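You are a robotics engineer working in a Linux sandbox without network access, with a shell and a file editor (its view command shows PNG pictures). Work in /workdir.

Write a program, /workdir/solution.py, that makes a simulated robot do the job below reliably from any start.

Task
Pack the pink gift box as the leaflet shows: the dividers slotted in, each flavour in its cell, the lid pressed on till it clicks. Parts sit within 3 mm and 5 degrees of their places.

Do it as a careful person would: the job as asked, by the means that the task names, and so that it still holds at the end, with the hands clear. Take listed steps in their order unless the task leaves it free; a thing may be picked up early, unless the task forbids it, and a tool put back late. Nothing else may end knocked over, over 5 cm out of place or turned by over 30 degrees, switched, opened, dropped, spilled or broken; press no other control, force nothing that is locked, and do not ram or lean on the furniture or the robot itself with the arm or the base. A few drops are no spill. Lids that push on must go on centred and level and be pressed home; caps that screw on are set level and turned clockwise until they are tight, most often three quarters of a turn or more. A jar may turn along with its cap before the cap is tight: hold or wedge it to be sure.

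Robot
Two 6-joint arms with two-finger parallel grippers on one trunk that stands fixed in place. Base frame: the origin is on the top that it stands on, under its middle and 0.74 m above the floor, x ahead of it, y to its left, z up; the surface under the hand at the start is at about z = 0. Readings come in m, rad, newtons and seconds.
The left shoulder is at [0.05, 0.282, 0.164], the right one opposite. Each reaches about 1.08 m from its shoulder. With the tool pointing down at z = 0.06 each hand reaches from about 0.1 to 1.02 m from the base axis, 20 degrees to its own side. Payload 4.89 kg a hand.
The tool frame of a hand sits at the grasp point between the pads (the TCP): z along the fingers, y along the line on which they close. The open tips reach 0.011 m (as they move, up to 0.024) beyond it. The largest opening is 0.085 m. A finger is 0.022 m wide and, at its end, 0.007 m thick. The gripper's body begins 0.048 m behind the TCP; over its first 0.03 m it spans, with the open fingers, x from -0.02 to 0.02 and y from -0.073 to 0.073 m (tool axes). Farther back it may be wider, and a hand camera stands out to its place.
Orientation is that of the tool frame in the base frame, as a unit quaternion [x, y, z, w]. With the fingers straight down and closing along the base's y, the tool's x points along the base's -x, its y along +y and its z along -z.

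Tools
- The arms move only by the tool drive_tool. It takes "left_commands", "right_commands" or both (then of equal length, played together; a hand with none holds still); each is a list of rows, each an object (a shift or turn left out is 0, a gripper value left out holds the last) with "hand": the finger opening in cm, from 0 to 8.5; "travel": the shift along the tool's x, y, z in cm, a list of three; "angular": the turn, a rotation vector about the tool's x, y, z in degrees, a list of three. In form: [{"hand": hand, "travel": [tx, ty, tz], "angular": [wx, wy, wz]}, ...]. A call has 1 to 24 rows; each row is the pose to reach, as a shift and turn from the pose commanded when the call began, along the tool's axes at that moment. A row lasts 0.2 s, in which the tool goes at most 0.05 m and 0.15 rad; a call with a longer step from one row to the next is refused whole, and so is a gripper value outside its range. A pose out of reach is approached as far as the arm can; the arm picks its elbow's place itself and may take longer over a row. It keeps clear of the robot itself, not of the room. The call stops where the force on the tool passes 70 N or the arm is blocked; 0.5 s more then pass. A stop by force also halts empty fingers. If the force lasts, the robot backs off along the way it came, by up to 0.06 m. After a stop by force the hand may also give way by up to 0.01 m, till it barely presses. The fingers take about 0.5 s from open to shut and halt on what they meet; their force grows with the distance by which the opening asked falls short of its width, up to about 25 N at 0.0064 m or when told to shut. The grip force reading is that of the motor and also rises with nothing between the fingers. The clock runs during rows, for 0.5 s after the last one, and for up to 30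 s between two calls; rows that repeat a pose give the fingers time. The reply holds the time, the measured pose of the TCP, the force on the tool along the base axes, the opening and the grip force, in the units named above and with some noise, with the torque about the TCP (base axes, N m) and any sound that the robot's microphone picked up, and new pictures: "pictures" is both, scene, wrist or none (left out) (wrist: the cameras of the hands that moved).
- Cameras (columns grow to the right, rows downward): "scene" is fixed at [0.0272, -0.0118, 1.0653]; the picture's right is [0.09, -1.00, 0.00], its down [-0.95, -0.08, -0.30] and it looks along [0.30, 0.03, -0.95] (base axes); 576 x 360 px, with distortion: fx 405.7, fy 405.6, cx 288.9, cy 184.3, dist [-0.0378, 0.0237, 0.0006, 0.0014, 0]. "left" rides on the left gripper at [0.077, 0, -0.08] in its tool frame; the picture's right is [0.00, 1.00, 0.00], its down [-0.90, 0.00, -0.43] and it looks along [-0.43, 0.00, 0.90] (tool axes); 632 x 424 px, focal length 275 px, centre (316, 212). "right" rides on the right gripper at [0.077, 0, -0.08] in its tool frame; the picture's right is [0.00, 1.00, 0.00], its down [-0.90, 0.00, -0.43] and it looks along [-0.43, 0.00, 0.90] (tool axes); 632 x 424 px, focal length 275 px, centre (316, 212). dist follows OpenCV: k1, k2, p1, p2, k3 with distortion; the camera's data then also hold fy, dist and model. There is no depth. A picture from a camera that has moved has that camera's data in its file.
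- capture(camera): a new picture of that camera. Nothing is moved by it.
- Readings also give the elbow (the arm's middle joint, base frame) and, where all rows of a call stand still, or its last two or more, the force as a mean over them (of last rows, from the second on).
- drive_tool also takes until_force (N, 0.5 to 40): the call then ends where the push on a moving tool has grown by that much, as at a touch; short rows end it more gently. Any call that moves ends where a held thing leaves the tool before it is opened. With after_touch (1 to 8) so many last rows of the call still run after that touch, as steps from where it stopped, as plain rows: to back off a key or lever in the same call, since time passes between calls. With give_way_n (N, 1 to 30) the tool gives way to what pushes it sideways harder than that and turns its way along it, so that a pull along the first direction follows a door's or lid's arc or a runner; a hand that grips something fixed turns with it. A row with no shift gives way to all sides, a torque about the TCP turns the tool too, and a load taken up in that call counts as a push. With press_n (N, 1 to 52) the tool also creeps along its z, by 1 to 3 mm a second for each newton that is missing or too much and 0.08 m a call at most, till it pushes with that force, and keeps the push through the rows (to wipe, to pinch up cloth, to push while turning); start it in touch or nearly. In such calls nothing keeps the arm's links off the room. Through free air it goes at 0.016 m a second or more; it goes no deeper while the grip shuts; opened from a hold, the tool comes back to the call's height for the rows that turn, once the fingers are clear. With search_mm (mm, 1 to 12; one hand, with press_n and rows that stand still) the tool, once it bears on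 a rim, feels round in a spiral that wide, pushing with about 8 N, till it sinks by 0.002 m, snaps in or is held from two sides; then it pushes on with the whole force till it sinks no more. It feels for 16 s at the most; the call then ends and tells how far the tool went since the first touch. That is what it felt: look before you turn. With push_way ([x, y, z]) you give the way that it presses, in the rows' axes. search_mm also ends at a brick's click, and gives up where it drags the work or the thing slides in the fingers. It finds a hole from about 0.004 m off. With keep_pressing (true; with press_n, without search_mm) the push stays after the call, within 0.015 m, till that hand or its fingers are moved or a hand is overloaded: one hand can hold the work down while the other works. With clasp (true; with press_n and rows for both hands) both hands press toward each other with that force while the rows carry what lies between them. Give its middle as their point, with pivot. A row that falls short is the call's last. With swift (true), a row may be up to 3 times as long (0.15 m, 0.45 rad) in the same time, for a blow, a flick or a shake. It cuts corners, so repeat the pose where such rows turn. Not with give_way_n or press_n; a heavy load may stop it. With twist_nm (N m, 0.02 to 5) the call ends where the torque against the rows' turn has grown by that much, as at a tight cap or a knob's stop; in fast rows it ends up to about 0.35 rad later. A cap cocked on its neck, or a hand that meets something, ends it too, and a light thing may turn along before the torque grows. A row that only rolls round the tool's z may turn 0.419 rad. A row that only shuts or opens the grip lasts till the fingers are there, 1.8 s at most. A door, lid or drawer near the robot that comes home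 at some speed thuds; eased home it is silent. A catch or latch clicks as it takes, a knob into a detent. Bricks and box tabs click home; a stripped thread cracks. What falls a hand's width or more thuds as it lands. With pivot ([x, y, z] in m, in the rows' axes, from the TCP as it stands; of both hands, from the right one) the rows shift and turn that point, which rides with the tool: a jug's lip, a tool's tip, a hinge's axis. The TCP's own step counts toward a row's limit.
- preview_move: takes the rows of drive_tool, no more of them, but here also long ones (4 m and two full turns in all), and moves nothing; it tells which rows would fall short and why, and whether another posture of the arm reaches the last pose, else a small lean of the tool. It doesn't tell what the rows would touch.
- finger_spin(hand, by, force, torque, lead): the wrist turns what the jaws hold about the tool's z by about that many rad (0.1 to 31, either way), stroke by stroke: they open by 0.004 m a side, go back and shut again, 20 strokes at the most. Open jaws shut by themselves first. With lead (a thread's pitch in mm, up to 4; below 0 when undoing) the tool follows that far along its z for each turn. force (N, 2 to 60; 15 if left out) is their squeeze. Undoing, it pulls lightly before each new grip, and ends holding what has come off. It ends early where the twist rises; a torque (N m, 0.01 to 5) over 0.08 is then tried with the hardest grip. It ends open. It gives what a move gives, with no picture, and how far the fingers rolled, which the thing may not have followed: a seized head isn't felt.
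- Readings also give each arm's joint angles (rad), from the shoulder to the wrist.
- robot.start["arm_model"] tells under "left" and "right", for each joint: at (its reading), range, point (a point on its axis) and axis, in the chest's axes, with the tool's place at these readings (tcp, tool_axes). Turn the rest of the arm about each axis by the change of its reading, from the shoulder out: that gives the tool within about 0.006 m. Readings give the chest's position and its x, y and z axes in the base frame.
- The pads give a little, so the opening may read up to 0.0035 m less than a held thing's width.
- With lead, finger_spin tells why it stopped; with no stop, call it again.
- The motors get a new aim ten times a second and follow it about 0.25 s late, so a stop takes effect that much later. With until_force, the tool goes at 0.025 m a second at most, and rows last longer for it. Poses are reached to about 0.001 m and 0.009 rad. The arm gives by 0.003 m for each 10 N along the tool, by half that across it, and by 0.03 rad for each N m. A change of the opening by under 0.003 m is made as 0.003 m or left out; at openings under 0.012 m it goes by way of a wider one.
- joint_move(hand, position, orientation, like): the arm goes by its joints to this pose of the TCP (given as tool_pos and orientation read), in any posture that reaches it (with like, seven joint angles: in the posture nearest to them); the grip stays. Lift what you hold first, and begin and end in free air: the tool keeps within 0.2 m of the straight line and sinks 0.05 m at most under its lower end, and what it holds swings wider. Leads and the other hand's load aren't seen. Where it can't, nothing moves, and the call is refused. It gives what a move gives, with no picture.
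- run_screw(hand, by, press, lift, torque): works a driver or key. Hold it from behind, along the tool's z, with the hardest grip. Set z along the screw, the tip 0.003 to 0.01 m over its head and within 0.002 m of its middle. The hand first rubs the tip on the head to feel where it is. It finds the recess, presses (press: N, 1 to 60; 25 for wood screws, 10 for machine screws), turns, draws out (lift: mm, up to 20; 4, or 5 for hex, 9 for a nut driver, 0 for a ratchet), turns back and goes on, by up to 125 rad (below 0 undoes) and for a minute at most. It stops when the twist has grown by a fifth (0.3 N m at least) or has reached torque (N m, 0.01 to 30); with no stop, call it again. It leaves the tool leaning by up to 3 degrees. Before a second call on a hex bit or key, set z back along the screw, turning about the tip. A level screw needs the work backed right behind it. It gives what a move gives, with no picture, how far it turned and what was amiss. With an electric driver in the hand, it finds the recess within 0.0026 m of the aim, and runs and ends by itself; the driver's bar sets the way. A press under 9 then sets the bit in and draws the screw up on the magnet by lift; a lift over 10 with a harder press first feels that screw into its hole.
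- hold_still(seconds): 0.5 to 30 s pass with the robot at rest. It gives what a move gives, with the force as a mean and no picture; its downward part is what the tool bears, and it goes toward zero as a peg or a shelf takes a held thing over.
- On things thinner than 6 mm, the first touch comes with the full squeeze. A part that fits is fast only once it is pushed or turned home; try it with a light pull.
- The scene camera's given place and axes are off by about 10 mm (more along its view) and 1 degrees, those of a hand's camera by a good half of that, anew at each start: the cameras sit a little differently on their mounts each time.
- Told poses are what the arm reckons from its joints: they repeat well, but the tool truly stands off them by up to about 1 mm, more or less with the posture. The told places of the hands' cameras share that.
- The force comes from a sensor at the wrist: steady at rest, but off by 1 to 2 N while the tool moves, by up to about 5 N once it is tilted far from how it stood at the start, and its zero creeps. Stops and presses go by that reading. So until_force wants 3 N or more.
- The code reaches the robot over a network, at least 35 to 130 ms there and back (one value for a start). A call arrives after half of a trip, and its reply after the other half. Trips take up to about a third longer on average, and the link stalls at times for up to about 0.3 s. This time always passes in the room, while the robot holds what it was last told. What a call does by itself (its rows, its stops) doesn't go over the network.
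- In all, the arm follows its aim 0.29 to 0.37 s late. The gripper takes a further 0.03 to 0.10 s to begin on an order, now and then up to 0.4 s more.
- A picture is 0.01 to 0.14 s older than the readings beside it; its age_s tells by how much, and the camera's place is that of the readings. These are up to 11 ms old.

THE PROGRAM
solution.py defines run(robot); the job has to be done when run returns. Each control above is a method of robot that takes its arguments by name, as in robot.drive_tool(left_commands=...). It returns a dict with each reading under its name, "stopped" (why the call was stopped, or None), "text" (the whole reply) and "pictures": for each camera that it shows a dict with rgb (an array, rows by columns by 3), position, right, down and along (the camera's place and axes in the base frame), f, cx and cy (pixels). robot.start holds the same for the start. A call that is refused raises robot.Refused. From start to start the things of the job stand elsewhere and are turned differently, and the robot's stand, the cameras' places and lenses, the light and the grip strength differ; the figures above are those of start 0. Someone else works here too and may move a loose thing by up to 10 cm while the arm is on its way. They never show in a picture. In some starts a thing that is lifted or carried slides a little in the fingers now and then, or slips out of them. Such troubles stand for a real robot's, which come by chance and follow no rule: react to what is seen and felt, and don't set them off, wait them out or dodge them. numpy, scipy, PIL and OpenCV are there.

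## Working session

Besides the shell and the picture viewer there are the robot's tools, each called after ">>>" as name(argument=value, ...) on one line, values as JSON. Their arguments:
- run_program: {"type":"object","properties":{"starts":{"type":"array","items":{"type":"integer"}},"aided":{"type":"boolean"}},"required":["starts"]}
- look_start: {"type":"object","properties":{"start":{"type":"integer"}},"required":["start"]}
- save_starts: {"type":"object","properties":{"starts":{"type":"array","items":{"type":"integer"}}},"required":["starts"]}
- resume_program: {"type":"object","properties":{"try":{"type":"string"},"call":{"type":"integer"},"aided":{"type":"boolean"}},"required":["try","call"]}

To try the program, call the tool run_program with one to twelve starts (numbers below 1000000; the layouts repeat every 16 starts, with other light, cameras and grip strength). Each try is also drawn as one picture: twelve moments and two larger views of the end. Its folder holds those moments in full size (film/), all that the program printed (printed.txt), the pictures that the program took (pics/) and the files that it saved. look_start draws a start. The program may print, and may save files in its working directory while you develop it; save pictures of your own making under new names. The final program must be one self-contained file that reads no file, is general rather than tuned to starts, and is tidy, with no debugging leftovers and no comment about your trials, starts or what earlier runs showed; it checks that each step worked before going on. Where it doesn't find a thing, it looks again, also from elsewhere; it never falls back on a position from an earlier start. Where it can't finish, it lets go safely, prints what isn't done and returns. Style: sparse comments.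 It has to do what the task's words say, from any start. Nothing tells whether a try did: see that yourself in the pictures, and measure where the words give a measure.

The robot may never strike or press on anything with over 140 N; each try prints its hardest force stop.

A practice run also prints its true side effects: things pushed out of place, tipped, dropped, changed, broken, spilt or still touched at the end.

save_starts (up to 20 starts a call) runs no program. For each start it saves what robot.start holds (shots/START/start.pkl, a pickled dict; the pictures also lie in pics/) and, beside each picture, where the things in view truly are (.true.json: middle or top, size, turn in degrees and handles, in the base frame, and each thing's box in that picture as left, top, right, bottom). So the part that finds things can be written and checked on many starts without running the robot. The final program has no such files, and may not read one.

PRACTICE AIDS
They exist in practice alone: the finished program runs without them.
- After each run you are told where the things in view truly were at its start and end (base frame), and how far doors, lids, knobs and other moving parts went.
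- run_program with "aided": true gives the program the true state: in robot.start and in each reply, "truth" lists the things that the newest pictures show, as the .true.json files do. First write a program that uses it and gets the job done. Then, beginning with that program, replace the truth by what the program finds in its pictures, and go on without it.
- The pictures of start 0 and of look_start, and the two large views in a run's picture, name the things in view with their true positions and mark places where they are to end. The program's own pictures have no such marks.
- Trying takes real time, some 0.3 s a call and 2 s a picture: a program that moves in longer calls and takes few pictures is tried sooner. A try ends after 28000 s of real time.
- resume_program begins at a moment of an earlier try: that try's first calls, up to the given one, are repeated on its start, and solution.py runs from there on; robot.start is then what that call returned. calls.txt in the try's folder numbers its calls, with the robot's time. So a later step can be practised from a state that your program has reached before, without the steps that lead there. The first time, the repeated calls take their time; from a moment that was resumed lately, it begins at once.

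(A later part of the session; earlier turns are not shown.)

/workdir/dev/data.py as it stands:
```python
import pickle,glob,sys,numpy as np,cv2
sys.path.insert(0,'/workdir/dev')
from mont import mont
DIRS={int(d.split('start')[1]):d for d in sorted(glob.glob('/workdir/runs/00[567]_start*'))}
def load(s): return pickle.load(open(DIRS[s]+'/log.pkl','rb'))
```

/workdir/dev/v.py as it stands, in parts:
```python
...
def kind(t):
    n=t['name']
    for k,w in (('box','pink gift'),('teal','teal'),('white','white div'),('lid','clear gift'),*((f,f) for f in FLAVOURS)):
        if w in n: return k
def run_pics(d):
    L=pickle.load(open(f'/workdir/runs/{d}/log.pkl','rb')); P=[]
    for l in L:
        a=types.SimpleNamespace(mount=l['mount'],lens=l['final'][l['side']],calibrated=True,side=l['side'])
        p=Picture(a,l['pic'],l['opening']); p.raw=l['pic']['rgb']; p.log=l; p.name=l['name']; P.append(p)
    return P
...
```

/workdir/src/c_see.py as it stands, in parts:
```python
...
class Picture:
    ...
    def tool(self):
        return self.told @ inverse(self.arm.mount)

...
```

```bash
cd /workdir; grep -v "stops so far" runs/013_start1/out.txt | sed -n '/^== teal/,/^== pandan/p' | cut -c1-200 | head -120; echo ...; sed -n '/^== lid/,$p' runs/013_start1/out.txt | grep -v "stops so far'" | cut -c1-170; grep -m2 -B4 "stops so far" runs/013_start1/out.txt | cut -c1-250
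```

```text
== teal
PREVIEW left hand would fall short: row 1 (row 1: the arm would meet the robot's body; short by 0.063 m and 0.0 rad; no clear posture reaches the last pose from here)
PREVIEW left hand would fall short: row 1 (row 1: the arm would meet the robot's body; short by 0.051 m and 0.0 rad; no clear posture reaches the last pose from here)
PREVIEW left hand would fall short: row 4, 5 (row 4: the arm would meet the other arm; short by 0.004 m and 0.035 rad; no clear posture reaches the last pose from here; it does with the tool turned by
PREVIEW left hand would fall short: row 7, 8, 9, 10, 11 (row 7: the arm would meet the other arm; short by 0.004 m and 0.035 rad; no clear posture reaches the last pose from here; it does with the too
PREVIEW left hand would fall short: row 24 (row 24: the arm would meet the other arm; short by 0.014 m and 0.017 rad; no clear posture reaches the last pose from here; it does with the tool turned by 
PREVIEW left hand would fall short: row 24 (row 24: the arm would meet the other arm; short by 0.012 m and 0.017 rad; no clear posture reaches the last pose from here; it does with the tool turned by 
PREVIEW left hand would fall short: row 24 (row 24: the arm would meet the other arm; short by 0.024 m and 0.017 rad; no clear posture reaches the last pose from here; it does with the tool turned by 
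PREVIEW left hand would fall short: row 24 (row 24: the arm would meet the other arm; short by 0.012 m and 0.017 rad; no clear posture reaches the last pose from here; it does with the tool turned by 
PREVIEW left hand would fall short: row 24 (row 24: the arm would meet the other arm; short by 0.019 m and 0.105 rad; no clear posture reaches the last pose from here; it does with the tool turned by 
PREVIEW left hand would fall short: row 24 (row 24: the arm would meet the other arm; short by 0.014 m and 0.0 rad; no clear posture reaches the last pose from here; it does with the tool turned by [-
PREVIEW left hand would fall short: row 24 (row 24: the arm would meet the other arm; short by 0.038 m and 0.122 rad; no clear posture reaches the last pose from here; it does with the tool turned by 
PREVIEW left hand would fall short: row 24 (row 24: the arm would meet the other arm; short by 0.013 m and 0.017 rad; no clear posture reaches the last pose from here; it does with the tool turned by 
PREVIEW left hand would fall short: row 24 (row 24: the arm would meet the other arm; short by 0.024 m and 0.052 rad; no clear posture reaches the last pose from here; it does with the tool turned by 
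PREVIEW left hand would fall short: row 24 (row 24: the arm would meet the other arm; short by 0.016 m and 0.07 rad; no clear posture reaches the last pose from here; it does with the tool turned by [
PREVIEW left hand would fall short: row 4, 5 (row 4: the arm would meet the other arm; short by 0.004 m and 0.035 rad; no clear posture reaches the last pose from here; it does with the tool turned by
PREVIEW left hand would fall short: row 7, 8, 9, 10, 11 (row 7: the arm would meet the other arm; short by 0.004 m and 0.035 rad; no clear posture reaches the last pose from here; it does with the too
PREVIEW left hand would fall short: row 24 (row 24: the arm would meet the other arm; short by 0.014 m and 0.017 rad; no clear posture reaches the last pose from here; it does with the tool turned by 
PREVIEW left hand would fall short: row 24 (row 24: the arm would meet the other arm; short by 0.012 m and 0.017 rad; no clear posture reaches the last pose from here; it does with the tool turned by 
PREVIEW left hand would fall short: row 24 (row 24: the arm would meet the other arm; short by 0.024 m and 0.017 rad; no clear posture reaches the last pose from here; it does with the tool turned by 
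PREVIEW left hand would fall short: row 24 (row 24: the arm would meet the other arm; short by 0.012 m and 0.017 rad; no clear posture reaches the last pose from here; it does with the tool turned by 
PREVIEW left hand would fall short: row 24 (row 24: the arm would meet the other arm; short by 0.019 m and 0.105 rad; no clear posture reaches the last pose from here; it does with the tool turned by 
PREVIEW left hand would fall short: row 24 (row 24: the arm would meet the other arm; short by 0.014 m and 0.0 rad; no clear posture reaches the last pose from here; it does with the tool turned by [-
PREVIEW left hand would fall short: row 24 (row 24: the arm would meet the other arm; short by 0.013 m and 0.017 rad; no clear posture reaches the last pose from here; it does with the tool turned by 
PREVIEW left hand would fall short: row 24 (row 24: the arm would meet the other arm; short by 0.022 m and 0.052 rad; no clear posture reaches the last pose from here; it does with the tool turned by 
PREVIEW left hand would fall short: row 24 (row 24: the arm would meet the other arm; short by 0.015 m and 0.052 rad; no clear posture reaches the last pose from here; it does with the tool turned by 
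PREVIEW left hand would fall short: row 24 (row 24: the arm would meet the other arm; short by 0.017 m and 0.105 rad; no clear posture reaches the last pose from here; it does with the tool turned by 
PREVIEW left hand would fall short: row 1 (row 1: the arm would meet the robot's body; short by 0.064 m and 0.0 rad; no clear posture reaches the last pose from here)
PREVIEW left hand would fall short: row 1 (row 1: the arm would meet the robot's body; short by 0.051 m and 0.0 rad; no clear posture reaches the last pose from here)
plan teal left 2.65 0.1 0.062 [ 147.91 -301.04    5.15]
[15/105] PREVIEW left hand would fall short: row 14, 15 (row 14: the arm would meet the other arm; short by 0.011 m and 0.0 rad; no clear posture reaches the last pose from here; it does with the tool
PREVIEW left hand would fall short: row 24 (row 24: the arm would meet the other arm; short by 0.021 m and 0.0 rad; no clear posture reaches the last pose from here; it does with the tool turned by [-
PREVIEW left hand would fall short: row 24 (row 24: the arm would meet the other arm; short by 0.021 m and 0.0 rad; no clear posture reaches the last pose from here; it does with the tool turned by [-
PREVIEW left hand would fall short: row 20, 21 (row 20: the arm would meet the other arm; short by 0.006 m and 0.0 rad; no clear posture reaches the last pose from here; it does with the tool turned b
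PREVIEW left hand would fall short: row 24 (row 24: the arm would meet the other arm; short by 0.022 m and 0.0 rad; no clear posture reaches the last pose from here; it does with the tool turned by [-
PREVIEW left hand would fall short: row 24 (row 24: the arm would meet the other arm; short by 0.022 m and 0.0 rad; no clear posture reaches the last pose from here; it does with the tool turned by [-
[16/114] close [0.87 0.98] [ 0.83  0.19 -1.53] [-0.05 -0.46  0.25] [ 148.76 -299.52    5.34]
STOP stopped in row 1 (left hand): the force on the tool passed its limit at 70 N (the readings are from after the stop); the commanded pose is now the measured one []
gripped 0.0 20.1 [-0.06  0.86 10.12]
teal: the fingers did not get it
PREVIEW left hand would fall short: row 1 (row 1: the arm would meet the robot's body; short by 0.063 m and 0.0 rad; no clear posture reaches the last pose from here)
PREVIEW left hand would fall short: row 1 (row 1: the arm would meet the robot's body; short by 0.046 m and 0.0 rad; no clear posture reaches the last pose from here)
PREVIEW left hand would fall short: row 24 (row 24: the arm would meet the other arm; short by 0.019 m and 0.105 rad; no clear posture reaches the last pose from here; it does with the tool turned by 
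PREVIEW left hand would fall short: row 24 (row 24: the arm would meet the other arm; short by 0.013 m and 0.0 rad; no clear posture reaches the last pose from here; it does with the tool turned by [-
PREVIEW left hand would fall short: row 23, 24 (row 23: the arm would meet the other arm; short by 0.003 m and 0.017 rad; no clear posture reaches the last pose from here; it does with the tool turned
PREVIEW left hand would fall short: row 24 (row 24: the arm would meet the other arm; short by 0.013 m and 0.017 rad; no clear posture reaches the last pose from here; it does with the tool turned by 
PREVIEW left hand would fall short: row 24 (row 24: the arm would meet the other arm; short by 0.023 m and 0.052 rad; no clear posture reaches the last pose from here; it does with the tool turned by 
PREVIEW left hand would fall short: row 24 (row 24: the arm would meet the other arm; short by 0.016 m and 0.07 rad; no clear posture reaches the last pose from here; it does with the tool turned by [
PREVIEW left hand would fall short: row 4, 5 (row 4: the arm would meet the other arm; short by 0.004 m and 0.035 rad; no clear posture reaches the last pose from here; it does with the tool turned by
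PREVIEW left hand would fall short: row 7, 8, 9, 10, 11 (row 7: the arm would meet the other arm; short by 0.004 m and 0.035 rad; no clear posture reaches the last pose from here; it does with the too
PREVIEW left hand would fall short: row 24 (row 24: the arm would meet the other arm; short by 0.014 m and 0.017 rad; no clear posture reaches the last pose from here; it does with the tool turned by 
PREVIEW left hand would fall short: row 24 (row 24: the arm would meet the other arm; short by 0.012 m and 0.017 rad; no clear posture reaches the last pose from here; it does with the tool turned by 
PREVIEW left hand would fall short: row 24 (row 24: the arm would meet the other arm; short by 0.026 m and 0.017 rad; no clear posture reaches the last pose from here; it does with the tool turned by 
PREVIEW left hand would fall short: row 24 (row 24: the arm would meet the other arm; short by 0.012 m and 0.017 rad; no clear posture reaches the last pose from here; it does with the tool turned by 
PREVIEW left hand would fall short: row 1 (row 1: the arm would meet the robot's body; short by 0.063 m and 0.0 rad; no clear posture reaches the last pose from here)
PREVIEW left hand would fall short: row 4, 5 (row 4: the arm would meet the other arm; short by 0.004 m and 0.035 rad; no clear posture reaches the last pose from here; it does with the tool turned by
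PREVIEW left hand would fall short: row 7, 8, 9, 10, 11 (row 7: the arm would meet the other arm; short by 0.004 m and 0.035 rad; no clear posture reaches the last pose from here; it does with the too
PREVIEW left hand would fall short: row 24 (row 24: the arm would meet the other arm; short by 0.014 m and 0.017 rad; no clear posture reaches the last pose from here; it does with the tool turned by 
PREVIEW left hand would fall short: row 24 (row 24: the arm would meet the other arm; short by 0.012 m and 0.017 rad; no clear posture reaches the last pose from here; it does with the tool turned by 
PREVIEW left hand would fall short: row 24 (row 24: the arm would meet the other arm; short by 0.012 m and 0.017 rad; no clear posture reaches the last pose from here; it does with the tool turned by 
PREVIEW left hand would fall short: row 24 (row 24: the arm would meet the other arm; short by 0.019 m and 0.017 rad; no clear posture reaches the last pose from here; it does with the tool turned by 
PREVIEW left hand would fall short: row 5, 6, 7, 8, 9, 10, 11, 12, 13, 14, 15, 16, 17, 18, 19, 20, 21, 22, 23, 24 (row 5: the arm would meet the other arm; short by 0.0 m and 0.07 rad; no clear postur
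PREVIEW left hand would fall short: row 6, 7, 8, 9, 10, 11, 12, 13, 14, 15, 16, 17, 18, 19, 20, 21, 22, 23, 24 (row 6: the arm would meet the other arm; short by 0.001 m and 0.07 rad; no clear posture
PREVIEW left hand would fall short: row 24 (row 24: the arm would meet the other arm; short by 0.01 m and 0.07 rad; no clear posture reaches the last pose from here; it does with the tool turned by [-
PREVIEW left hand would fall short: row 24 (row 24: the arm would meet the other arm; short by 0.011 m and 0.035 rad; no clear posture reaches the last pose from here; it does with the tool turned by 
PREVIEW left hand would fall short: row 24 (row 24: the arm would meet the other arm; short by 0.018 m and 0.087 rad; no clear posture reaches the last pose from here; it does with the tool turned by 
PREVIEW left hand would fall short: row 24 (row 24: the arm would meet the other arm; short by 0.013 m and 0.017 rad; no clear posture reaches the last pose from here; it does with the tool turned by 
PREVIEW left hand would fall short: row 1 (row 1: the arm would meet the robot's body; short by 0.046 m and 0.0 rad; no clear posture reaches the last pose from here)
PREVIEW left hand would fall short: row 7, 8, 9, 10 (row 7: the arm would meet the other arm; short by 0.01 m and 0.0 rad; no clear posture reaches the last pose from here; it does with the tool turne
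PREVIEW left hand would fall short: row 8, 9, 10, 11, 12, 13 (row 8: the arm would meet the other arm; short by 0.007 m and 0.0 rad; no clear posture reaches the last pose from here; it does with the 
PREVIEW left hand would fall short: row 21, 22, 23, 24 (row 21: the arm would meet the other arm; short by 0.007 m and 0.0 rad; no clear posture reaches the last pose from here; it does with the tool 
PREVIEW left hand would fall short: row 21, 22, 23, 24 (row 21: the arm would meet the other arm; short by 0.007 m and 0.017 rad; no clear posture reaches the last pose from here; it does with the too
PREVIEW left hand would fall short: row 15, 16, 17, 18, 19 (row 15: the arm would meet the other arm; short by 0.015 m and 0.0 rad; no clear posture reaches the last pose from here; it does with the t
PREVIEW left hand would fall short: row 22, 23, 24 (row 22: the arm would meet the other arm; short by 0.016 m and 0.0 rad; no clear posture reaches the last pose from here; it does with the tool turn
PREVIEW left hand would fall short: row 22, 23, 24 (row 22: the arm would meet the other arm; short by 0.001 m and 0.14 rad; no clear posture reaches the last pose from here; it does with the tool tur
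PREVIEW left hand would fall short: row 22, 23, 24 (row 22: the arm would meet the other arm; short by 0.005 m and 0.052 rad; no clear posture reaches the last pose from here; it does with the tool tu
PREVIEW left hand would fall short: row 23, 24 (row 23: the arm would meet the other arm; short by 0.009 m and 0.017 rad; no clear posture reaches the last pose from here; it does with the tool turned
PREVIEW left hand would fall short: row 23, 24 (row 23: the arm would meet the other arm; short by 0.03 m and 0.0 rad; no clear posture reaches the last pose from here; it does with the tool turned by
PREVIEW left hand would fall short: row 23, 24 (row 23: the arm would meet the other arm; short by 0.03 m and 0.0 rad; no clear posture reaches the last pose from here; it does with the tool turned by
PREVIEW left hand would fall short: row 23, 24 (row 23: the arm would meet the other arm; short by 0.03 m and 0.0 rad; no clear posture reaches the last pose from here; it does with the tool turned by
plan teal left 2.65 0.1 0.048 [ 148.76 -299.52    5.34]
[17/178] close [0.19 0.72] [-1.75  0.47 -0.06] [ 0.11 -0.32  0.41] [ 147.01 -299.43    5.8 ]
[20/187] noted teal [(0.97, [0.149, -0.311, 0.005], 'lying'), (0.4, [0.149, -0.316, 0.002], '')]
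noted white [(0.96, [0.257, -0.206, 0.005], ''), (0.89, [0.161, 0.113, 0.001], ''), (0.69, [0.344, -0.209, 0.004], ''), (0.5, [-0.059, 0.155, 0.006], 'lying'), (0.5, [-0.06, 0.187, 0.004], ''), (0.39,
noted lid [(0.87, [0.403, -0.205, 0.0], '')]
noted pandan [(0.87, [0.348, 0.292, 0.007], ''), (0.86, [0.336, 0.198, 0.007], '')]
noted vanilla [(0.83, [0.405, 0.285, 0.007], ''), (0.82, [0.394, 0.19, 0.006], '')]
noted chocolate [(0.85, [0.278, 0.205, 0.007], ''), (0.82, [0.29, 0.3, 0.008], '')]
PREVIEW left hand would fall short: row 1 (row 1: the arm would meet the robot's body; short by 0.068 m and 0.0 rad; no clear posture reaches the last pose from here)
PREVIEW left hand would fall short: row 1 (row 1: the arm would meet the robot's body; short by 0.066 m and 0.0 rad; no clear posture reaches the last pose from here)
PREVIEW left hand would fall short: row 4, 5 (row 4: the arm would meet the other arm; short by 0.006 m and 0.07 rad; no clear posture reaches the last pose from here; it does with the tool turned by 
PREVIEW left hand would fall short: row 7, 8, 9, 10, 11 (row 7: the arm would meet the other arm; short by 0.006 m and 0.07 rad; no clear posture reaches the last pose from here; it does with the tool
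PREVIEW left hand would fall short: row 24 (row 24: the arm would meet the other arm; short by 0.018 m and 0.017 rad; no clear posture reaches the last pose from here; it does with the tool turned by 
PREVIEW left hand would fall short: row 24 (row 24: the arm would meet the other arm; short by 0.017 m and 0.017 rad; no clear posture reaches the last pose from here; it does with the tool turned by 
PREVIEW left hand would fall short: row 24 (row 24: the arm would meet the other arm; short by 0.017 m and 0.017 rad; no clear posture reaches the last pose from here; it does with the tool turned by 
PREVIEW left hand would fall short: row 24 (row 24: the arm would meet the other arm; short by 0.024 m and 0.017 rad; no clear posture reaches the last pose from here; it does with the tool turned by 
PREVIEW left hand would fall short: row 24 (row 24: the arm would meet the other arm; short by 0.025 m and 0.14 rad; no clear posture reaches the last pose from here; it does with the tool turned by [
PREVIEW left hand would fall short: row 24 (row 24: the arm would meet the other arm; short by 0.017 m and 0.0 rad; no clear posture reaches the last pose from here; it does with the tool turned by [-
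PREVIEW left hand would fall short: row 24 (row 24: the arm would meet the other arm; short by 0.016 m and 0.017 rad; no clear posture reaches the last pose from here; it does with the tool turned by 
PREVIEW left hand would fall short: row 24 (row 24: the arm would meet the other arm; short by 0.03 m and 0.07 rad; no clear posture reaches the last pose from here; it does with the tool turned by [-
PREVIEW left hand would fall short: row 24 (row 24: the arm would meet the other arm; short by 0.02 m and 0.07 rad; no clear posture reaches the last pose from here; it does with the tool turned by [-
PREVIEW left hand would fall short: row 24 (row 24: the arm would meet the other arm; short by 0.019 m and 0.052 rad; no clear posture reaches the last pose from here; it does with the tool turned by 
PREVIEW left hand would fall short: row 4, 5 (row 4: the arm would meet the other arm; short by 0.006 m and 0.07 rad; no clear posture reaches the last pose from here; it does with the tool turned by 
PREVIEW left hand would fall short: row 7, 8, 9, 10, 11 (row 7: the arm would meet the other arm; short by 0.006 m and 0.07 rad; no clear posture reaches the last pose from here; it does with the tool
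PREVIEW left hand would fall short: row 24 (row 24: the arm would meet the other arm; short by 0.018 m and 0.017 rad; no clear posture reaches the last pose from here; it does with the tool turned by 
PREVIEW left hand would fall short: row 24 (row 24: the arm would meet the other arm; short by 0.017 m and 0.017 rad; no clear posture reaches the last pose from here; it does with the tool turned by 
PREVIEW left hand would fall short: row 24 (row 24: the arm would meet the other arm; short by 0.017 m and 0.017 rad; no clear posture reaches the last pose from here; it does with the tool turned by 
PREVIEW left hand would fall short: row 24 (row 24: the arm would meet the other arm; short by 0.023 m and 0.017 rad; no clear posture reaches the last pose from here; it does with the tool turned by 
PREVIEW left hand would fall short: row 22, 23, 24 (row 22: the arm would meet the other arm; short by 0.012 m and 0.0 rad; no clear posture reaches the last pose from here; it does with the tool turn
PREVIEW left hand would fall short: row 22, 23, 24 (row 22: the arm would meet the other arm; short by 0.012 m and 0.0 rad; no clear posture reaches the last pose from here; it does with the tool turn
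PREVIEW left hand would fall short: row 23, 24 (row 23: the arm would meet the other arm; short by 0.027 m and 0.0 rad; no clear posture reaches the last pose from here; it does with the tool turned b
PREVIEW left hand would fall short: row 23, 24 (row 23: the arm would meet the other arm; short by 0.035 m and 0.0 rad; no clear posture reaches the last pose from here; it does with the tool turned b
PREVIEW left hand would fall short: row 23, 24 (row 23: the arm would meet the other arm; short by 0.035 m and 0.0 rad; no clear posture reaches the last pose from here; it does with the tool turned b
PREVIEW left hand would fall short: row 23, 24 (row 23: the arm would meet the other arm; short by 0.018 m and 0.0 rad; no clear posture reaches the last pose from here; it does with the tool turned b
PREVIEW left hand would fall short: row 1 (row 1: the arm would meet the robot's body; short by 0.068 m and 0.0 rad; no clear posture reaches the last pose from here)
PREVIEW left hand would fall short: row 1 (row 1: the arm would meet the robot's body; short by 0.066 m and 0.0 rad; no clear posture reaches the last pose from here)
plan teal left 2.65 0.1 0.048 [ 148.63 -310.92    4.97]
[21/236] PREVIEW left hand would fall short: row 13, 14 (row 13: the arm would meet the other arm; short by 0.016 m and 0.0 rad; no clear posture reaches the last pose from here; it does with the tool
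PREVIEW left hand would fall short: row 24 (row 24: the arm would meet the other arm; short by 0.029 m and 0.0 rad; no clear posture reaches the last pose from here; it does with the tool turned by [-
PREVIEW left hand would fall short: row 24 (row 24: the arm would meet the other arm; short by 0.029 m and 0.0 rad; no clear posture reaches the last pose from here; it does with the tool turned by [-
...
== lid
plan lid right 2.65 0.0 0.033299999999999996 [ 403.15 -205.38    0.  ]
[84/711] close [0.98 0.95] [-0.71  0.43  0.  ] [ 0.    0.   -0.45] [ 402.61 -206.01    0.  ]
gripped 0.012 27.7 [-0.43  0.59  1.13]
[85/719] held [1. 1. 0.] [0.02 0.01 0.04] [-0.  -0.1 -0. ]
box [0.9  0.59] [-0.01 -0.08] 0.13
[86/721] held [1. 1. 0.] [-0.02 -0.    0.08] [ 0.   -0.02 -0.  ]
box [0.93 0.59] [-0.17  0.21] -0.2
   in -3.0 [0.01 0.07 1.85] [-0.09 -0.03 -0.2 ] [ 0.1 -0.4  1. ] False
   lid 0.0010 [ 0.   -0.13  1.75] [-0.22 -0.65  2.64] [-0.02, 0.01, 0.04] 
   lid 0.0025 [ 0.06 -0.15  1.65] [-0.66 -0.91  5.7 ] [0.0, 0.06, 0.04] 
   lid 0.0040 [ 0.08 -0.29  1.65] [-1.12 -1.37  8.26] [-0.02, 0.06, 0.03] 
   lid 0.0055 [-0.02 -0.38  1.55] [-1.98 -2.26 13.01] [-0.03, 0.06, 0.04] 
   lid 0.0070 [-0.14 -0.54  1.55] [-2.59 -2.7  15.68] [-0.06, 0.1, 0.04] 
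   lid 0.0085 [ 0.01 -0.57  1.45] [-1.34 -4.12 20.  ] [-0.08, 0.04, 0.04] 
   lid 0.0100 [-0.19 -0.86  1.45] [-3.03 -1.91 22.51] [-0.13, 0.09, 0.04] 
   lid 0.0115 [-0.09 -1.17  1.26] [-2.15 -2.55 26.37] [-0.07, 0.09, 0.04] 
   lid 0.0130 [-0.   -0.53  0.36] [-3.16 -5.03 27.4 ] [-0.12, 0.09, 0.04] snap
   lid 0.0145 [-0.03 -0.69 -0.05] [-5.8 -5.8 29.5] [-0.11, 0.16, 0.02] snap
   lid 0.0160 [ 0.27 -1.19 -2.04] [-3.21 -3.66 29.16] [-0.12, -0.04, 0.02] snap
   lid 0.0175 [ 0.22 -1.41 -2.84] [-3.1  -3.68 29.15] [-0.07, 0.03, 0.02] snap
   lid 0.0190 [ 0.18 -1.54 -3.84] [-3.22 -4.18 31.66] [-0.16, 0.1, 0.05] snap
   lid 0.0205 [ 0.4  -1.68 -3.84] [-3.57 -4.61 33.84] [-0.17, 0.11, 0.03] snap
   lid 0.0220 [ 0.49 -1.88 -3.94] [-4.41 -5.62 38.53] [-0.14, 0.16, 0.04] snap
   lid 0.0235 [ 0.56 -1.9  -3.94] [-4.03 -3.15 40.61] [-0.16, 0.17, 0.04] snap
   lid 0.0250 [ 0.45 -2.3  -4.04] [-4.78 -3.83 45.46] [-0.16, 0.2, 0.03] snap
   lid 0.0265 [ 0.41 -2.52 -3.94] [-5.23 -4.27 48.05] [-0.12, 0.29, 0.02] snap
   lid 0.0280 [ 0.42 -2.56 -3.94] [-6.07 -5.19 52.67] [-0.19, 0.31, 0.02] snap
[88/754] box [0.62 0.55] [1.87 1.94] 0.3
seated lid [0.99 0.96] [-0.57  0.18  0.03] [ 0.15 -0.75 -0.44]
END cpu 41 real 1426
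PREVIEW left hand would fall short: row 20, 21 (row 20: the arm would meet the other arm; short by 0.006 m and 0.0 rad; no clear posture reaches the last pose from here; it does with the tool turned by [-0.262, 0.0, 0.0] rad abo
PREVIEW left hand would fall short: row 24 (row 24: the arm would meet the other arm; short by 0.022 m and 0.0 rad; no clear posture reaches the last pose from here; it does with the tool turned by [-0.262, 0.0, 0.0] rad about t
PREVIEW left hand would fall short: row 24 (row 24: the arm would meet the other arm; short by 0.022 m and 0.0 rad; no clear posture reaches the last pose from here; it does with the tool turned by [-0.262, 0.0, 0.0] rad about t
[16/114] close [0.87 0.98] [ 0.83  0.19 -1.53] [-0.05 -0.46  0.25] [ 148.76 -299.52    5.34]
  ODD 117 drive_tool [('stops so far', '1, the hardest at 70 N')]
STOP stopped in row 1 (left hand): the force on the tool passed its limit at 70 N (the readings are from after the stop); the commanded pose is now the measured one []
gripped 0.0 20.1 [-0.06  0.86 10.12]
  ODD 118 drive_tool [('stops so far', '1, the hardest at 70 N')]
```

```bash
cd /workdir; grep -v '^  File\|^    ' runs/013_start10/out.txt | cut -c1-400; tail -n 5 runs/013_start10/calls.txt
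```

```text
[0/7] [1/10] [2/13] [3/16] rough box [0.81 0.34] 0.5719791971068104
leaflet (array([0.52, 0.18, 0.  ]), 0.3248586557848242) (20, 13, 28)
  ODD 18 drive_tool [('the left wrist leant on something, up to 31 N', ''), ('stops so far', 1)]
STOP stopped in row 10 (left hand): the arm was blocked; the commanded pose is now the measured one []
Traceback (most recent call last):
<run_path>.Trouble: the hand was stopped on its way
END cpu 2 real 28
14 17.8 s preview_move
15 21.1 s drive_tool
16 21.1 s capture
17 22.3 s preview_move
18 25.7 s drive_tool
```

```bash
cd /workdir; cat > dev/o.sh <<'EOF'
#!/bin/bash
# compact view of a run's out.txt: o.sh RUN [from-pattern] [to-pattern]
sed 's/PREVIEW.*$/P/' /workdir/runs/$1/out.txt | grep -v "stops so far\|^  File\|^P$" | sed -n "/${2:-.}/,/${3:-^END}/p" | sed 's/  */ /g; s/\[ /[/g; s/ \]/]/g' | cut -c1-${W:-170}
EOF
chmod +x dev/o.sh; dev/o.sh 013_start1 '21.236' '^== pandan' | grep -v '^noted' | head -90; sed -n 113,120p runs/013_start1/calls.txt
```

```text
[21/236] P
[22/245] close [0.77 0.97] [-0.83 -0.13 -0.47] [0.05 0.06 0.41] [147.82 -310.42 4.84]
gripped 0.04 27.5 [-0.05 0.1 0.18]
[24/261] handover [0.28 -0.14 0.17] 0.0 [0. 0.17] [-0.76 -3.71 0.04] [0.43 -0.07 -0.38]
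gripped 0.0 21.2 [-0.62 0.29 0.59]
teal: the fingers did not get it
plan teal left 0.9 0.1 0.062 [180. 20. 5.]
[26/295] close [0.7 0.97] [1.02 0.95 1.2] [-0.19 -0.1 -0.46] [181.02 18.8 5.95]
gripped 0.04 27.4 [0.34 -0.07 0.18]
[28/309] handover [0.28 -0.14 0.17] 0.0 [0.87 0.87] [-1.33 -1.64 0.87] [0.39 0.27 0.46]
gripped 0.0099 27.6 [-0.58 0.14 0.3]
[29/321] held [1. 0.5 0.] [-0.21 0. 0.33] [0. -0.06 -0.]
box [1. 0.99] [-0.31 -0.18] 0.09
[30/323] held [1. 0.5 0.] [-0.05 0. -0.14] [0. -0.01 -0.]
box [0.99 1.] [0.23 0.11] -0.09
 in 38.0 [-0.33 -0.18 41.] [0.08 0.04 -0.11] [-0.6 0. 1.] False
 in 36.0 [-0.16 0.83 41.2] [0.08 0.04 -0.11] [-0.1 0.1 0.5] False
 in 36.2 [0.14 -1.06 41.2] [-0.22 -0.1 0.11] [-0.1 0.8 0.6] False
 in 36.2 [1.03 0.08 42.3] [0.22 0.11 0.11] [-0.6 0.4 0.4] False
 in 37.3 [-1.4 -0.1 39.2] [-0.22 -0.1 0.11] [0.26 0.69 3.3] False
 in 34.2 [-0.54 0.68 37.5] [0.22 0.11 0.14] [0.2 0.3 0.5] False
 in 32.5 [-1.59 1.8 32.6] [0.18 0. 0.14] [0.39 0.16 0.25] True
 in -3.5 [-1.26 1.41 1.4] [-0.25 0.15 -0.11] [0.2 1. 1.] False
[32/351] box [0.98 0.91] [-0.78 0.64] 0.0
seated teal [0.99 0.95] [0.24 0.09 0.68] [0. 0.08 -0.03]
== white
plan white right 0.9 0.0 0.031599999999999996 [257.47 -205.98 4.99]
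[34/359] close [0.81 0.83] [-0.74 2.53 3.08] [1.99 -0.24 -0.01] [254.78 -206.88 7.9]
gripped 0.0099 28.4 [0.28 0.26 0.55]
[35/367] held [0.82 0.5 0.5] [-0.36 0. -0.37] [0. 0.23 -0.]
box [1. 0.85] [0.05 -0.27] 0.02
[36/369] held [1. 1. 0.5] [-0.17 0. 0.29] [-0. 0.26 0.]
box [1. 0.87] [-0.1 0.18] 0.03
 in 32.0 [0.41 0.14 36.65] [-0.08 0.01 0.1] [0.4 0.1 0.5] False
 in 31.6 [-0.59 0.4 36.99] [-0.02 0.16 -0.16] [0.7 0.4 1.] False
 in 32.0 [-0.5 -0.75 37.57] [0.08 -0.05 0.2] [0.3 -0.3 1.6] False
 in 32.6 [1.28 0.11 36.83] [-0.23 0.06 -0.16] [0.4 0.1 0.6] False
 in 31.8 [-0.85 -0.23 37.72] [-0.23 -0.19 -0.16] [-0.2 0.5 0.2] False
 in 32.7 [1.28 0.61 37.05] [0.18 0.26 0.36] [0.4 0. 1.2] False
 in 32.1 [0.52 -0.29 37.93] [0.28 0.05 -0.05] [0.1 0. 0.8] False
 in 32.9 [-0.49 0.81 37.24] [-0.08 -0.25 -0.05] [0.8 0.3 0.] False
 in 32.2 [-1.53 -0.67 38.04] [-0.08 -0.25 -0.05] [0.2 -0.2 0.6] False
 in 33.0 [-0.21 -0.82 38.69] [-0.02 0.16 0.46] [0.6 -0.1 1.] False
 in 33.7 [-0.32 0.1 38.87] [0.08 0.21 -0.52] [0.4 0.1 0.4] False
 in 33.9 [0.59 0.53 39.4] [-0.14 -0.4 0.35] [0.7 0.3 0.3] False
 in 34.4 [0.13 0.65 37.45] [-0.08 0.01 -0.16] [0.7 -0.3 0.4] False
 in 32.4 [0.05 0.14 37.73] [0.28 0.05 0.1] [0.2 0.1 0.9] False
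 in 32.7 [-0.29 -1.38 38.65] [-0.08 0.01 -0.31] [0.7 0.1 0.3] False
 in 33.6 [1.2 -0.46 38.94] [-0.09 -0.5 0.1] [0.2 0.1 -0.2] False
 in 33.9 [1.02 0.15 39.28] [0.08 0.47 0.1] [0.2 0.1 -0.2] False
 in 34.3 [-1.32 0.73 40.28] [0.08 0.47 0.1] [-0.2 0.6 1.4] False
 in 35.3 [-1.18 -0.69 41.18] [-0.03 -0.35 -0.31] [-0.4 0.7 0.8] False
 in 36.2 [0.53 1.6 37.74] [-0.09 -0.5 0.1] [0.2 -0.64 2.38] False
 in 32.7 [-0.12 -0.93 38.35] [0.18 0.26 0.1] [0.2 -0.6 1.5] False
[37/418] held [0.92 1. 1.] [0.59 -0. -3.21] [0. 0.07 0.]
box [1. 0.85] [-0.87 -0.55] 0.35
[38/420] held [1. 0.98 0.88] [0.07 0. -0.02] [0. -0.08 0.]
box [1. 0.85] [0.08 -0.07] -0.01
 in 32.0 [-0.22 0.31 31.77] [-0.01 0.06 0.26] [0.55 0.3 0.39] True
 in -4.0 [-0.12 -0.13 -2.93] [0.24 -0.2 -0.25] [-0.38 1.22 2.47] False
[40/437] box [0.99 0.76] [0.89 -0.38] -0.43
seated white [1. 0.99] [-0.2 0.06 0.52] [-0.06 -0.12 -0.2]
== white
plan white right 0.9 0.0 0.031599999999999996 [161.44 112.79 0.53]
[42/445] close [0.97 1.] [0.62 1.22 -0.21] [1.43 0.19 -0.28] [161.96 111.53 0.31]
gripped 0.0099 27.6 [-0.02 1. 0.59]
[43/453] held [0.9 0.5 0.5] [-0.38 0. -0.48] [0. 0.2 -0.]
box [1. 0.77] [0.14 -0.14] 0.02
[44/455] held [0.67 0.56 0.5] [-0.11 0. -0.05] [-0. 0.09 0.]
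box [1. 0.79] [-0.23 0.18] 0.02
 in 32.0 [-0.01 0.4 37.41] [0.19 -0.24 0.03] [0.2 0.6 0.5] False
 in 32.4 [-0.01 0.49 37.32] [-0.06 0.02 0.13] [0.1 0.8 1.6] False
 in 32.3 [-0.11 -0.84 38.46] [-0. 0.17 -0.12] [-0.1 0.4 2.3] False
 in 33.5 [1.24 -0.26 38.16] [-0. 0.17 -0.12] [0.3 0. 0.9] False
 in 33.2 [-1.3 -0.41 37.66] [-0. 0.17 -0.12] [-0.1 0.8 0.9] False
 in 32.7 [1.32 1.04 33.11] [-0.06 -0.24 0.29] [1.62 -0.66 2.14] False
 in 28.1 [0.88 1.44 27.88] [0.15 0.12 -0.12] [0.55 0.88 0.84] True
 in -1.9 [1.38 1.77 -0.27] [0.2 0.27 -0.12] [0.5 0.6 1.] False
[46/483] box [1. 0.69] [-0.46 0.77] -0.39
seated white [1. 0.99] [-0.54 -0.47 0.4] [-0.03 0.07 -0.03]
== pandan
113 134.9 s drive_tool
114 135.0 s capture
115 136.4 s drive_tool
116 140.3 s drive_tool
117 141.5 s drive_tool
118 143.0 s drive_tool
119 144.6 s drive_tool
120 146.0 s drive_tool
```

```bash
cd /workdir; cat > dev/t7.py <<'EOF'
from v import *
P=run_pics('013_start1')
for i in (15,16,17,21): print(i,P[i].tool[:3,3]*1000,P[i].tool[:3,:3].round(2).tolist(),P[i].opening,[ (t['centre'],t['yaw'],t['tilt']) for t in P[i].log['truth'] if kind(t)=='teal'])
cv2.imwrite('/tmp/a.png',np.vstack([np.hstack([P[15].raw,P[17].raw]),np.hstack([P[21].raw,P[24].raw])])[...,::-1])
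EOF
cd dev; python t7.py
```

```text
15 [ 186.9  -322.63  105.63] [[1.0, -0.01, 0.0], [-0.01, -1.0, 0.01], [0.0, -0.01, -1.0]] 0.0624 [([0.149, -0.32, 0.005], -1.0, 90)]
16 [ 187.8  -272.38  105.62] [[1.0, -0.01, 0.01], [-0.01, -1.0, 0.01], [0.0, -0.01, -1.0]] 0.0624 [([0.149, -0.32, 0.005], -1.0, 90)]
17 [ 185.95 -320.21  106.03] [[1.0, -0.01, 0.01], [-0.02, -1.0, 0.01], [0.01, -0.01, -1.0]] 0.048 [([0.147, -0.331, 0.005], -2.0, 90)]
21 [ 187.78 -330.77  104.26] [[1.0, -0.04, -0.0], [-0.04, -1.0, -0.01], [-0.0, 0.01, -1.0]] 0.048 [([0.147, -0.331, 0.005], -2.0, 90)]
```

View /tmp/a.png

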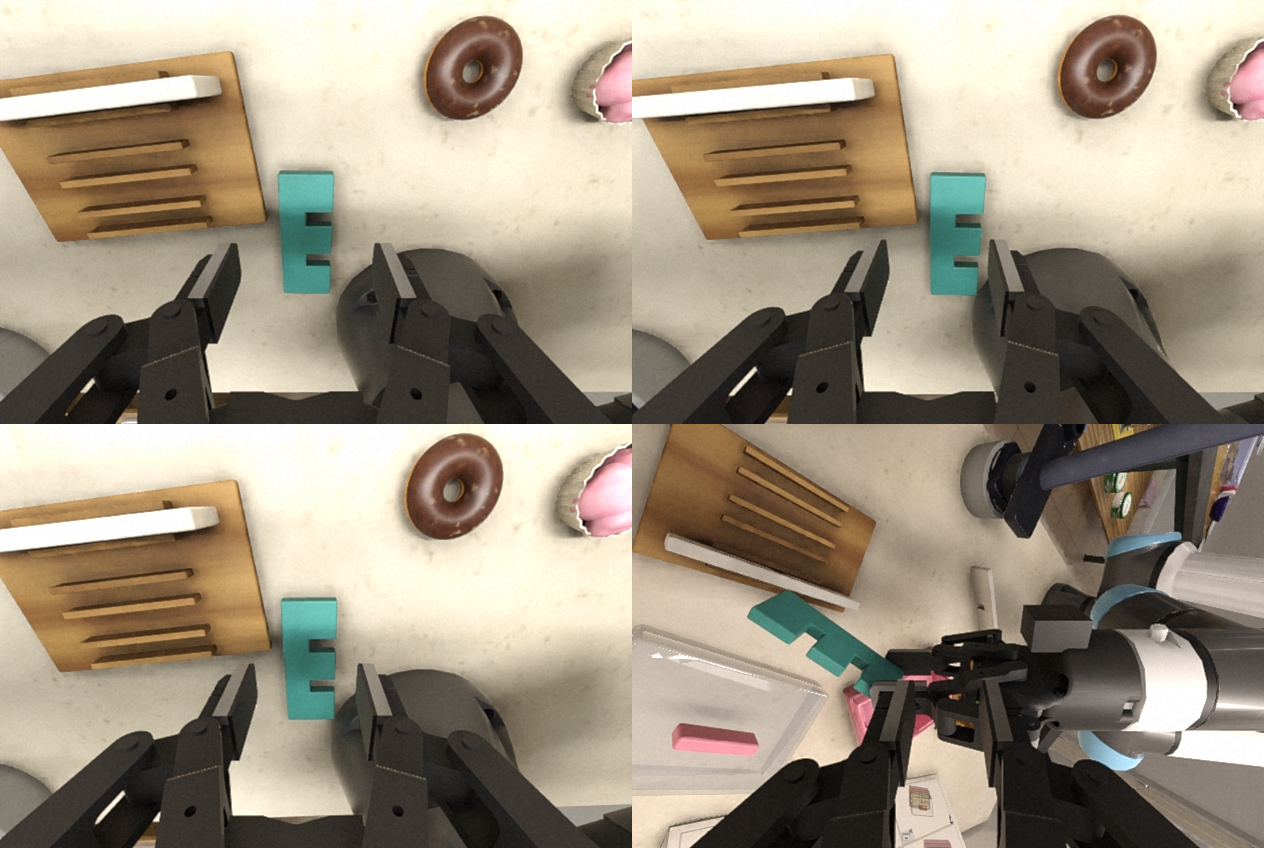

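```bash
cd /workdir; dev/o.sh 013_start2 '^== teal' | grep -v '^noted\|^box\|\] box\|^plan\|^gripped' | awk '/^ in/{n++; last=$0; next} {if(n){print "  taps",n,last; n=0}; print}' | head -75
```

```text
== teal
[16/62] P
[17/71] close [0.98 0.96] [-9.02 1.08 -1.8] [0.77 0.14 -0.49] [104.97 -191.76 0.47]
[18/75] STOP None ["row 2 (row 2: the arm would meet the robot's body; short by 0.003 m and 0.0 rad)"]
teal: the hand was stopped on its way
[19/81] [20/84] [21/87] noted teal [(0.82, [0.105, -0.191, 0.001], ''), (0.33, [0.845, -0.206, 0.0], '')]
[22/115] [23/118] close [0.8 0.89] [0.71 2.24 -0.16] [1.33 1.17 -0.78] [106.48 -189.46 0.63]
[24/126] held [0.5 0. 0.] [0.01 -0. 0.22] [0. -0.01 0.]
[25/128] held [0.5 0. 0.] [-0. 0. -0.07] [-0. 0. -0.]
  taps 2  in -4.0 [0.33 -0.19 0.45] [-0.09 0.08 0.12] [0.2 0.2 0.6] False
seated teal [1. 0.96] [0.47 0.04 0.98] [0. -0.2 -0.02]
== white
[28/153] [29/156] close [0.89 0.84] [-0.36 -0.23 0.37] [0.64 0.61 -0.17] [296.74 -329.99 8.62]
STOP stopped in row 3 (left hand): the held thing left the tool; the commanded pose is now the measured one []
white: it slipped out of the fingers
[32/174] [33/177] close [0.92 1.] [-0. 0.93 0.57] [1.02 0.03 0.02] [419.24 -198.43 0.73]
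[34/185] held [1. 1. 1.] [0.01 0. -0.09] [0. -0.05 -0.]
[35/187] held [1. 1. 1.] [-0. 0. 0.02] [-0. 0.01 0.]
  taps 22  in 0.1 [-0.79 1.75 0.68] [0. 0.33 0.26] [-0.07 0.14 1.48] False
seated white [1. 1.] [0.31 0.07 0.94] [-0.08 -0.39 -0.03]
== white
[38/248] [39/251] close [0.85 0.84] [-2.52 3.3 8.48] [1.86 0.31 0.17] [297.46 -327.97 8.66]
[40/255] [41/258] close [0.87 0.84] [0.02 0.5 0.29] [0.67 0.27 -0.28] [296.96 -327.91 8.94]
[42/266] held [1. 1. 1.] [0.21 0. -0.24] [0. -0.34 0.]
[43/268] held [1. 1. 1.] [0.05 0. 0.05] [-0. -0.02 -0.]
  taps 4  in 0.2 [-0.13 -0.8 1.63] [-0.08 0.06 -0.04] [0.2 0. 0.2] False
seated white [1. 1.] [-0.4 -0.25 0.32] [-0.03 0.13 -0.11]
== pandan
[46/293] [47/296] close [0.64 0.86] [2.07 -0.59 1.57] [-0. 0.02 -1.04] [378.9 55.64 7.69]
[48/304] held [0. 0.08 0.] [-0. -0.02 -4.86] [0. 0. -0.]
[49/306] held [0. 0.1 0.] [-0.01 -0.02 -5.06] [-0. -0. -0.]
  taps 169  in 8.1 [-8.72 3.06 10.86] [0.36 0.14 1.24] [-0.4 -0.9 -0.3] False
seated pandan [0.48 0.7] [-0.05 0.21 11.13] [-0.02 -0.32 -0.91]
[52/655] [53/658] [54/661] noted lid [(1.0, [0.495, -0.411, 0.0], ''), (0.45, [0.272, -0.058, 0.0], '')]
pandan: it does not sit in its place
[55/666] [56/669] close [0.68 0.88] [5.14 -0.74 1.23] [0.01 -0.01 -0.51] [391.98 155.2 8.1]
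pandan: it cannot be set in with this grip
[57/687] [58/690] close [0.9 0.87] [5.16 0.19 0.14] [-0.03 0.21 -0.44] [225.16 60.19 0.14]
pandan: it cannot be set in with this grip
[59/708] [60/711] close [0.87 0.86] [-0.65 -0.99 0.05] [-0.02 0.1 0.46] [219.35 59.01 0.05]
pandan: it cannot be set in with this grip
[61/729] [62/732] close [0.9 0.88] [0.27 -0.61 0.14] [-0.15 0.22 0.11] [220.27 59.39 0.14]
pandan: it cannot be set in with this grip
[63/750] [64/753] close [0.88 0.86] [0.33 -0.55 0.14] [-0.18 0.18 -0.31] [220.33 59.45 0.14]
pandan: it cannot be set in with this grip
[65/771] [66/774] close [0.89 0.86] [0.33 0.07 0.13] [-0.15 0.2 0.18] [220.33 60.07 0.13]
pandan: it cannot be set in with this grip
[67/792] [68/795] close [0.89 0.86] [0.13 -0.08 0.12] [-0.13 0.19 0.24] [220.13 59.92 0.12]
pandan: it cannot be set in with this grip
Traceback (most recent call last):
<run_path>.Trouble: the pandan part could not be packed
END cpu 45 real 1747
```

```bash
cd /workdir; dev/o.sh 013_start11 '^== teal' | grep -v '^noted\|^box\|\] box\|^plan\|^gripped\|\] held\|close' | awk '/^ in/{n++; last=$0; next} {if(n){print "  taps",n,last; n=0}; print}' | head -70
```

```text
== teal
  taps 3  in -9.8 [0.25 0.72 -6.09] [-0.17 -0.2 -0.07] [-0.4 -0.4 0.6] False
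seated teal [0.97 0.93] [1.35 -0.4 -0.73] [0.02 -0.51 -0.1]
== white
  taps 2  in -4.0 [0.06 -0.21 -0.58] [0.23 0.05 -0.17] [0.1 -0.5 0.6] False
seated white [0.84 1.] [-0.77 0.26 -0.6] [-0.04 0.51 0.08]
== white
  taps 2  in -4.0 [-0.39 -0.19 0.52] [0.19 0.05 -0.12] [0.3 -0.1 0.8] False
seated white [0.96 1.] [0.47 -0.08 0.56] [-0.02 0.1 -0.19]
== pandan
  taps 2  in -4.0 [0.51 0.23 -0.08] [0.28 -0.23 0.1] [0.4 0.2 0.6] False
seated pandan [0.87 0.86] [-0.79 -0.23 -0.19] [-0.03 -1.35 -0.54]
== pandan
  taps 2  in -4.0 [0.19 -0.31 -2.14] [-0.31 0.01 -0.07] [-0.1 -0.4 1.1] False
seated pandan [0.86 0.85] [1.23 0.42 0.29] [-0.02 -0.37 -0.28]
== vanilla
  taps 2  in -4.0 [0.13 -0.4 -1.41] [-0.1 -0.17 0.06] [-0.5 -0.4 0.6] False
seated vanilla [0.85 0.92] [0.73 0.75 0.02] [-0.04 -0.07 -0.32]
== vanilla
  taps 2  in -4.0 [-0.68 -0. -1.37] [-0.06 0.03 0.31] [0.4 -0.1 0.7] False
seated vanilla [0.86 0.94] [1.32 -0.43 1.12] [-0.01 0.44 0.25]
== chocolate
  taps 2  in -3.6 [0.4 0.19 -0.06] [0.04 -0.19 0.2] [-0.2 -0.4 1.2] False
seated chocolate [0.97 0.82] [-0.5 0.03 -0.81] [-0.05 0.76 -0.1]
== chocolate
[68/366] [69/369] [70/372] [71/375] ODD 377 drive_tool [('heard', 'thud')]
STOP stopped in row 16 (right hand): the held thing left the tool; the commanded pose is now the measured one []
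chocolate: it slipped out of the fingers
[75/394] [76/397] [77/400] [78/403] noted lid [(0.99, [0.513, -0.341, 0.0], ''), (0.33, [0.294, 0.007, 0.0], '')]
[79/409] [80/413] [81/416] [82/419] noted lid [(1.0, [0.511, -0.339, 0.0], ''), (0.31, [0.289, -0.009, 0.0], ''), (0.29, [0.757, 0.171, 0.0], '')]
[83/422] [84/425] P
[85/434] noted lid [(0.28, [0.29, 0.012, 0.0], '')]
[86/439] [87/442] [88/445] [89/448] noted lid [(0.96, [0.512, -0.34, 0.0], ''), (0.41, [0.293, 0.006, 0.0], ''), (0.32, [0.419, 0.069, 0.0], '')]
chocolate: it was not found within reach
[90/451] [91/454] [92/457] [93/460] noted lid [(0.98, [0.513, -0.34, 0.0], ''), (0.31, [0.297, 0.045, 0.0], '')]
[94/466] [95/469] [96/472] [97/475] noted lid [(0.42, [0.296, 0.047, 0.0], '')]
[99/483] [100/486] [101/489] noted lid [(0.68, [0.289, 0.008, 0.0], ''), (0.28, [0.4, -0.041, 0.0], '')]
[103/496] [104/499] [105/502] noted lid [(0.66, [0.287, -0.004, 0.0], ''), (0.28, [0.4, -0.041, 0.0], '')]
[107/509] [108/512] [109/515] noted lid [(0.68, [0.287, -0.004, 0.0], ''), (0.31, [0.399, -0.042, 0.0], '')]
[110/518] [111/521] [112/524] [113/527] noted lid [(0.35, [0.294, 0.01, 0.0], '')]
[115/537] [116/541] [117/544] [118/547] noted lid [(0.97, [0.513, -0.341, 0.0], ''), (0.41, [0.292, -0.001, 0.0], '')]
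chocolate: it was not found within reach
[119/550] [120/553] [121/556] [122/559] noted lid [(1.0, [0.513, -0.34, 0.0], ''), (0.33, [0.297, 0.046, 0.0], '')]
[123/565] [124/568] [125/571] [126/574] noted lid [(1.0, [0.511, -0.339, 0.0], ''), (0.33, [0.294, 0.045, 0.0], '')]
no plan chocolate [0.38 0.04 0.01]
[128/581] [129/584] [130/587] [131/590] noted lid [(1.0, [0.511, -0.339, 0.0], ''), (0.36, [0.294, 0.045, 0.0], '')]
[132/596] [133/599] [134/602] [135/605] noted lid [(0.98, [0.512, -0.341, 0.0], '')]
no plan chocolate [0.34 0.08 0.]
chocolate: it was not found within reach
[136/608] [137/611] [138/614] [139/617] noted lid [(1.0, [0.513, -0.341, 0.0], ''), (0.39, [0.297, 0.044, 0.0], '')]
[140/622] [141/625] [142/628] [143/631] noted lid [(0.34, [0.295, 0.053, 0.0], '')]
[144/634] [145/637] [146/640] [147/643] noted lid [(0.46, [0.295, 0.05, 0.0], '')]
[149/653] [150/656] [151/659] [152/662] noted lid [(0.99, [0.513, -0.341, 0.0], ''), (0.4, [0.297, 0.046, 0.0], ''), (0.25, [0.411, 0.069, 0.0], '')]
chocolate: it was not found within reach
[153/665] [154/668] [155/671] [156/674] noted lid [(0.97, [0.513, -0.34, 0.0], ''), (0.31, [0.296, 0.044, 0.0], '')]
[157/679] [158/682] [159/685] [160/688] noted lid [(0.33, [0.297, 0.053, 0.0], '')]
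[161/691] [162/694] [163/697] [164/700] noted lid [(1.0, [0.511, -0.339, 0.0], '')]
[166/707] [167/710] [168/713] noted lid [(1.0, [0.511, -0.339, 0.0], ''), (0.65, [0.287, -0.004, 0.0], ''), (0.29, [0.395, -0.041, 0.0], '')]
[169/719] [170/722] [171/725] [172/728] noted lid [(0.99, [0.512, -0.34, 0.0], ''), (0.34, [0.294, -0.0, 0.0], '')]
chocolate: it was not found within reach
[173/731] [174/734] [175/737] [176/740] noted lid [(0.99, [0.512, -0.34, 0.0], ''), (0.32, [0.292, 0.006, 0.0], '')]
[177/746] [178/749] [179/752] [180/755] noted lid [(0.97, [0.511, -0.339, 0.0], ''), (0.34, [0.296, 0.056, 0.0], '')]
[182/762] [183/765] [184/768] [185/771] noted lid [(0.33, [0.292, -0.004, 0.0], '')]
[186/776] [187/779] [188/782] [189/785] noted lid [(0.97, [0.512, -0.341, 0.0], ''), (0.32, [0.293, 0.007, 0.0], '')]
chocolate: it was not found within reach
[190/788] [191/791] P
[192/800] noted lid [(0.99, [0.512, -0.341, 0.0], ''), (0.43, [0.443, -0.014, 0.0], '')]
[193/806] [194/810] [195/813] [196/816] noted lid [(0.31, [0.288, -0.004, 0.0], '')]
[197/819] [198/823] [199/826] [200/829] noted lid [(0.5, [0.262, -0.512, 0.0], ''), (0.45, [0.296, 0.053, 0.0], '')]
[202/839] [203/842] P
```

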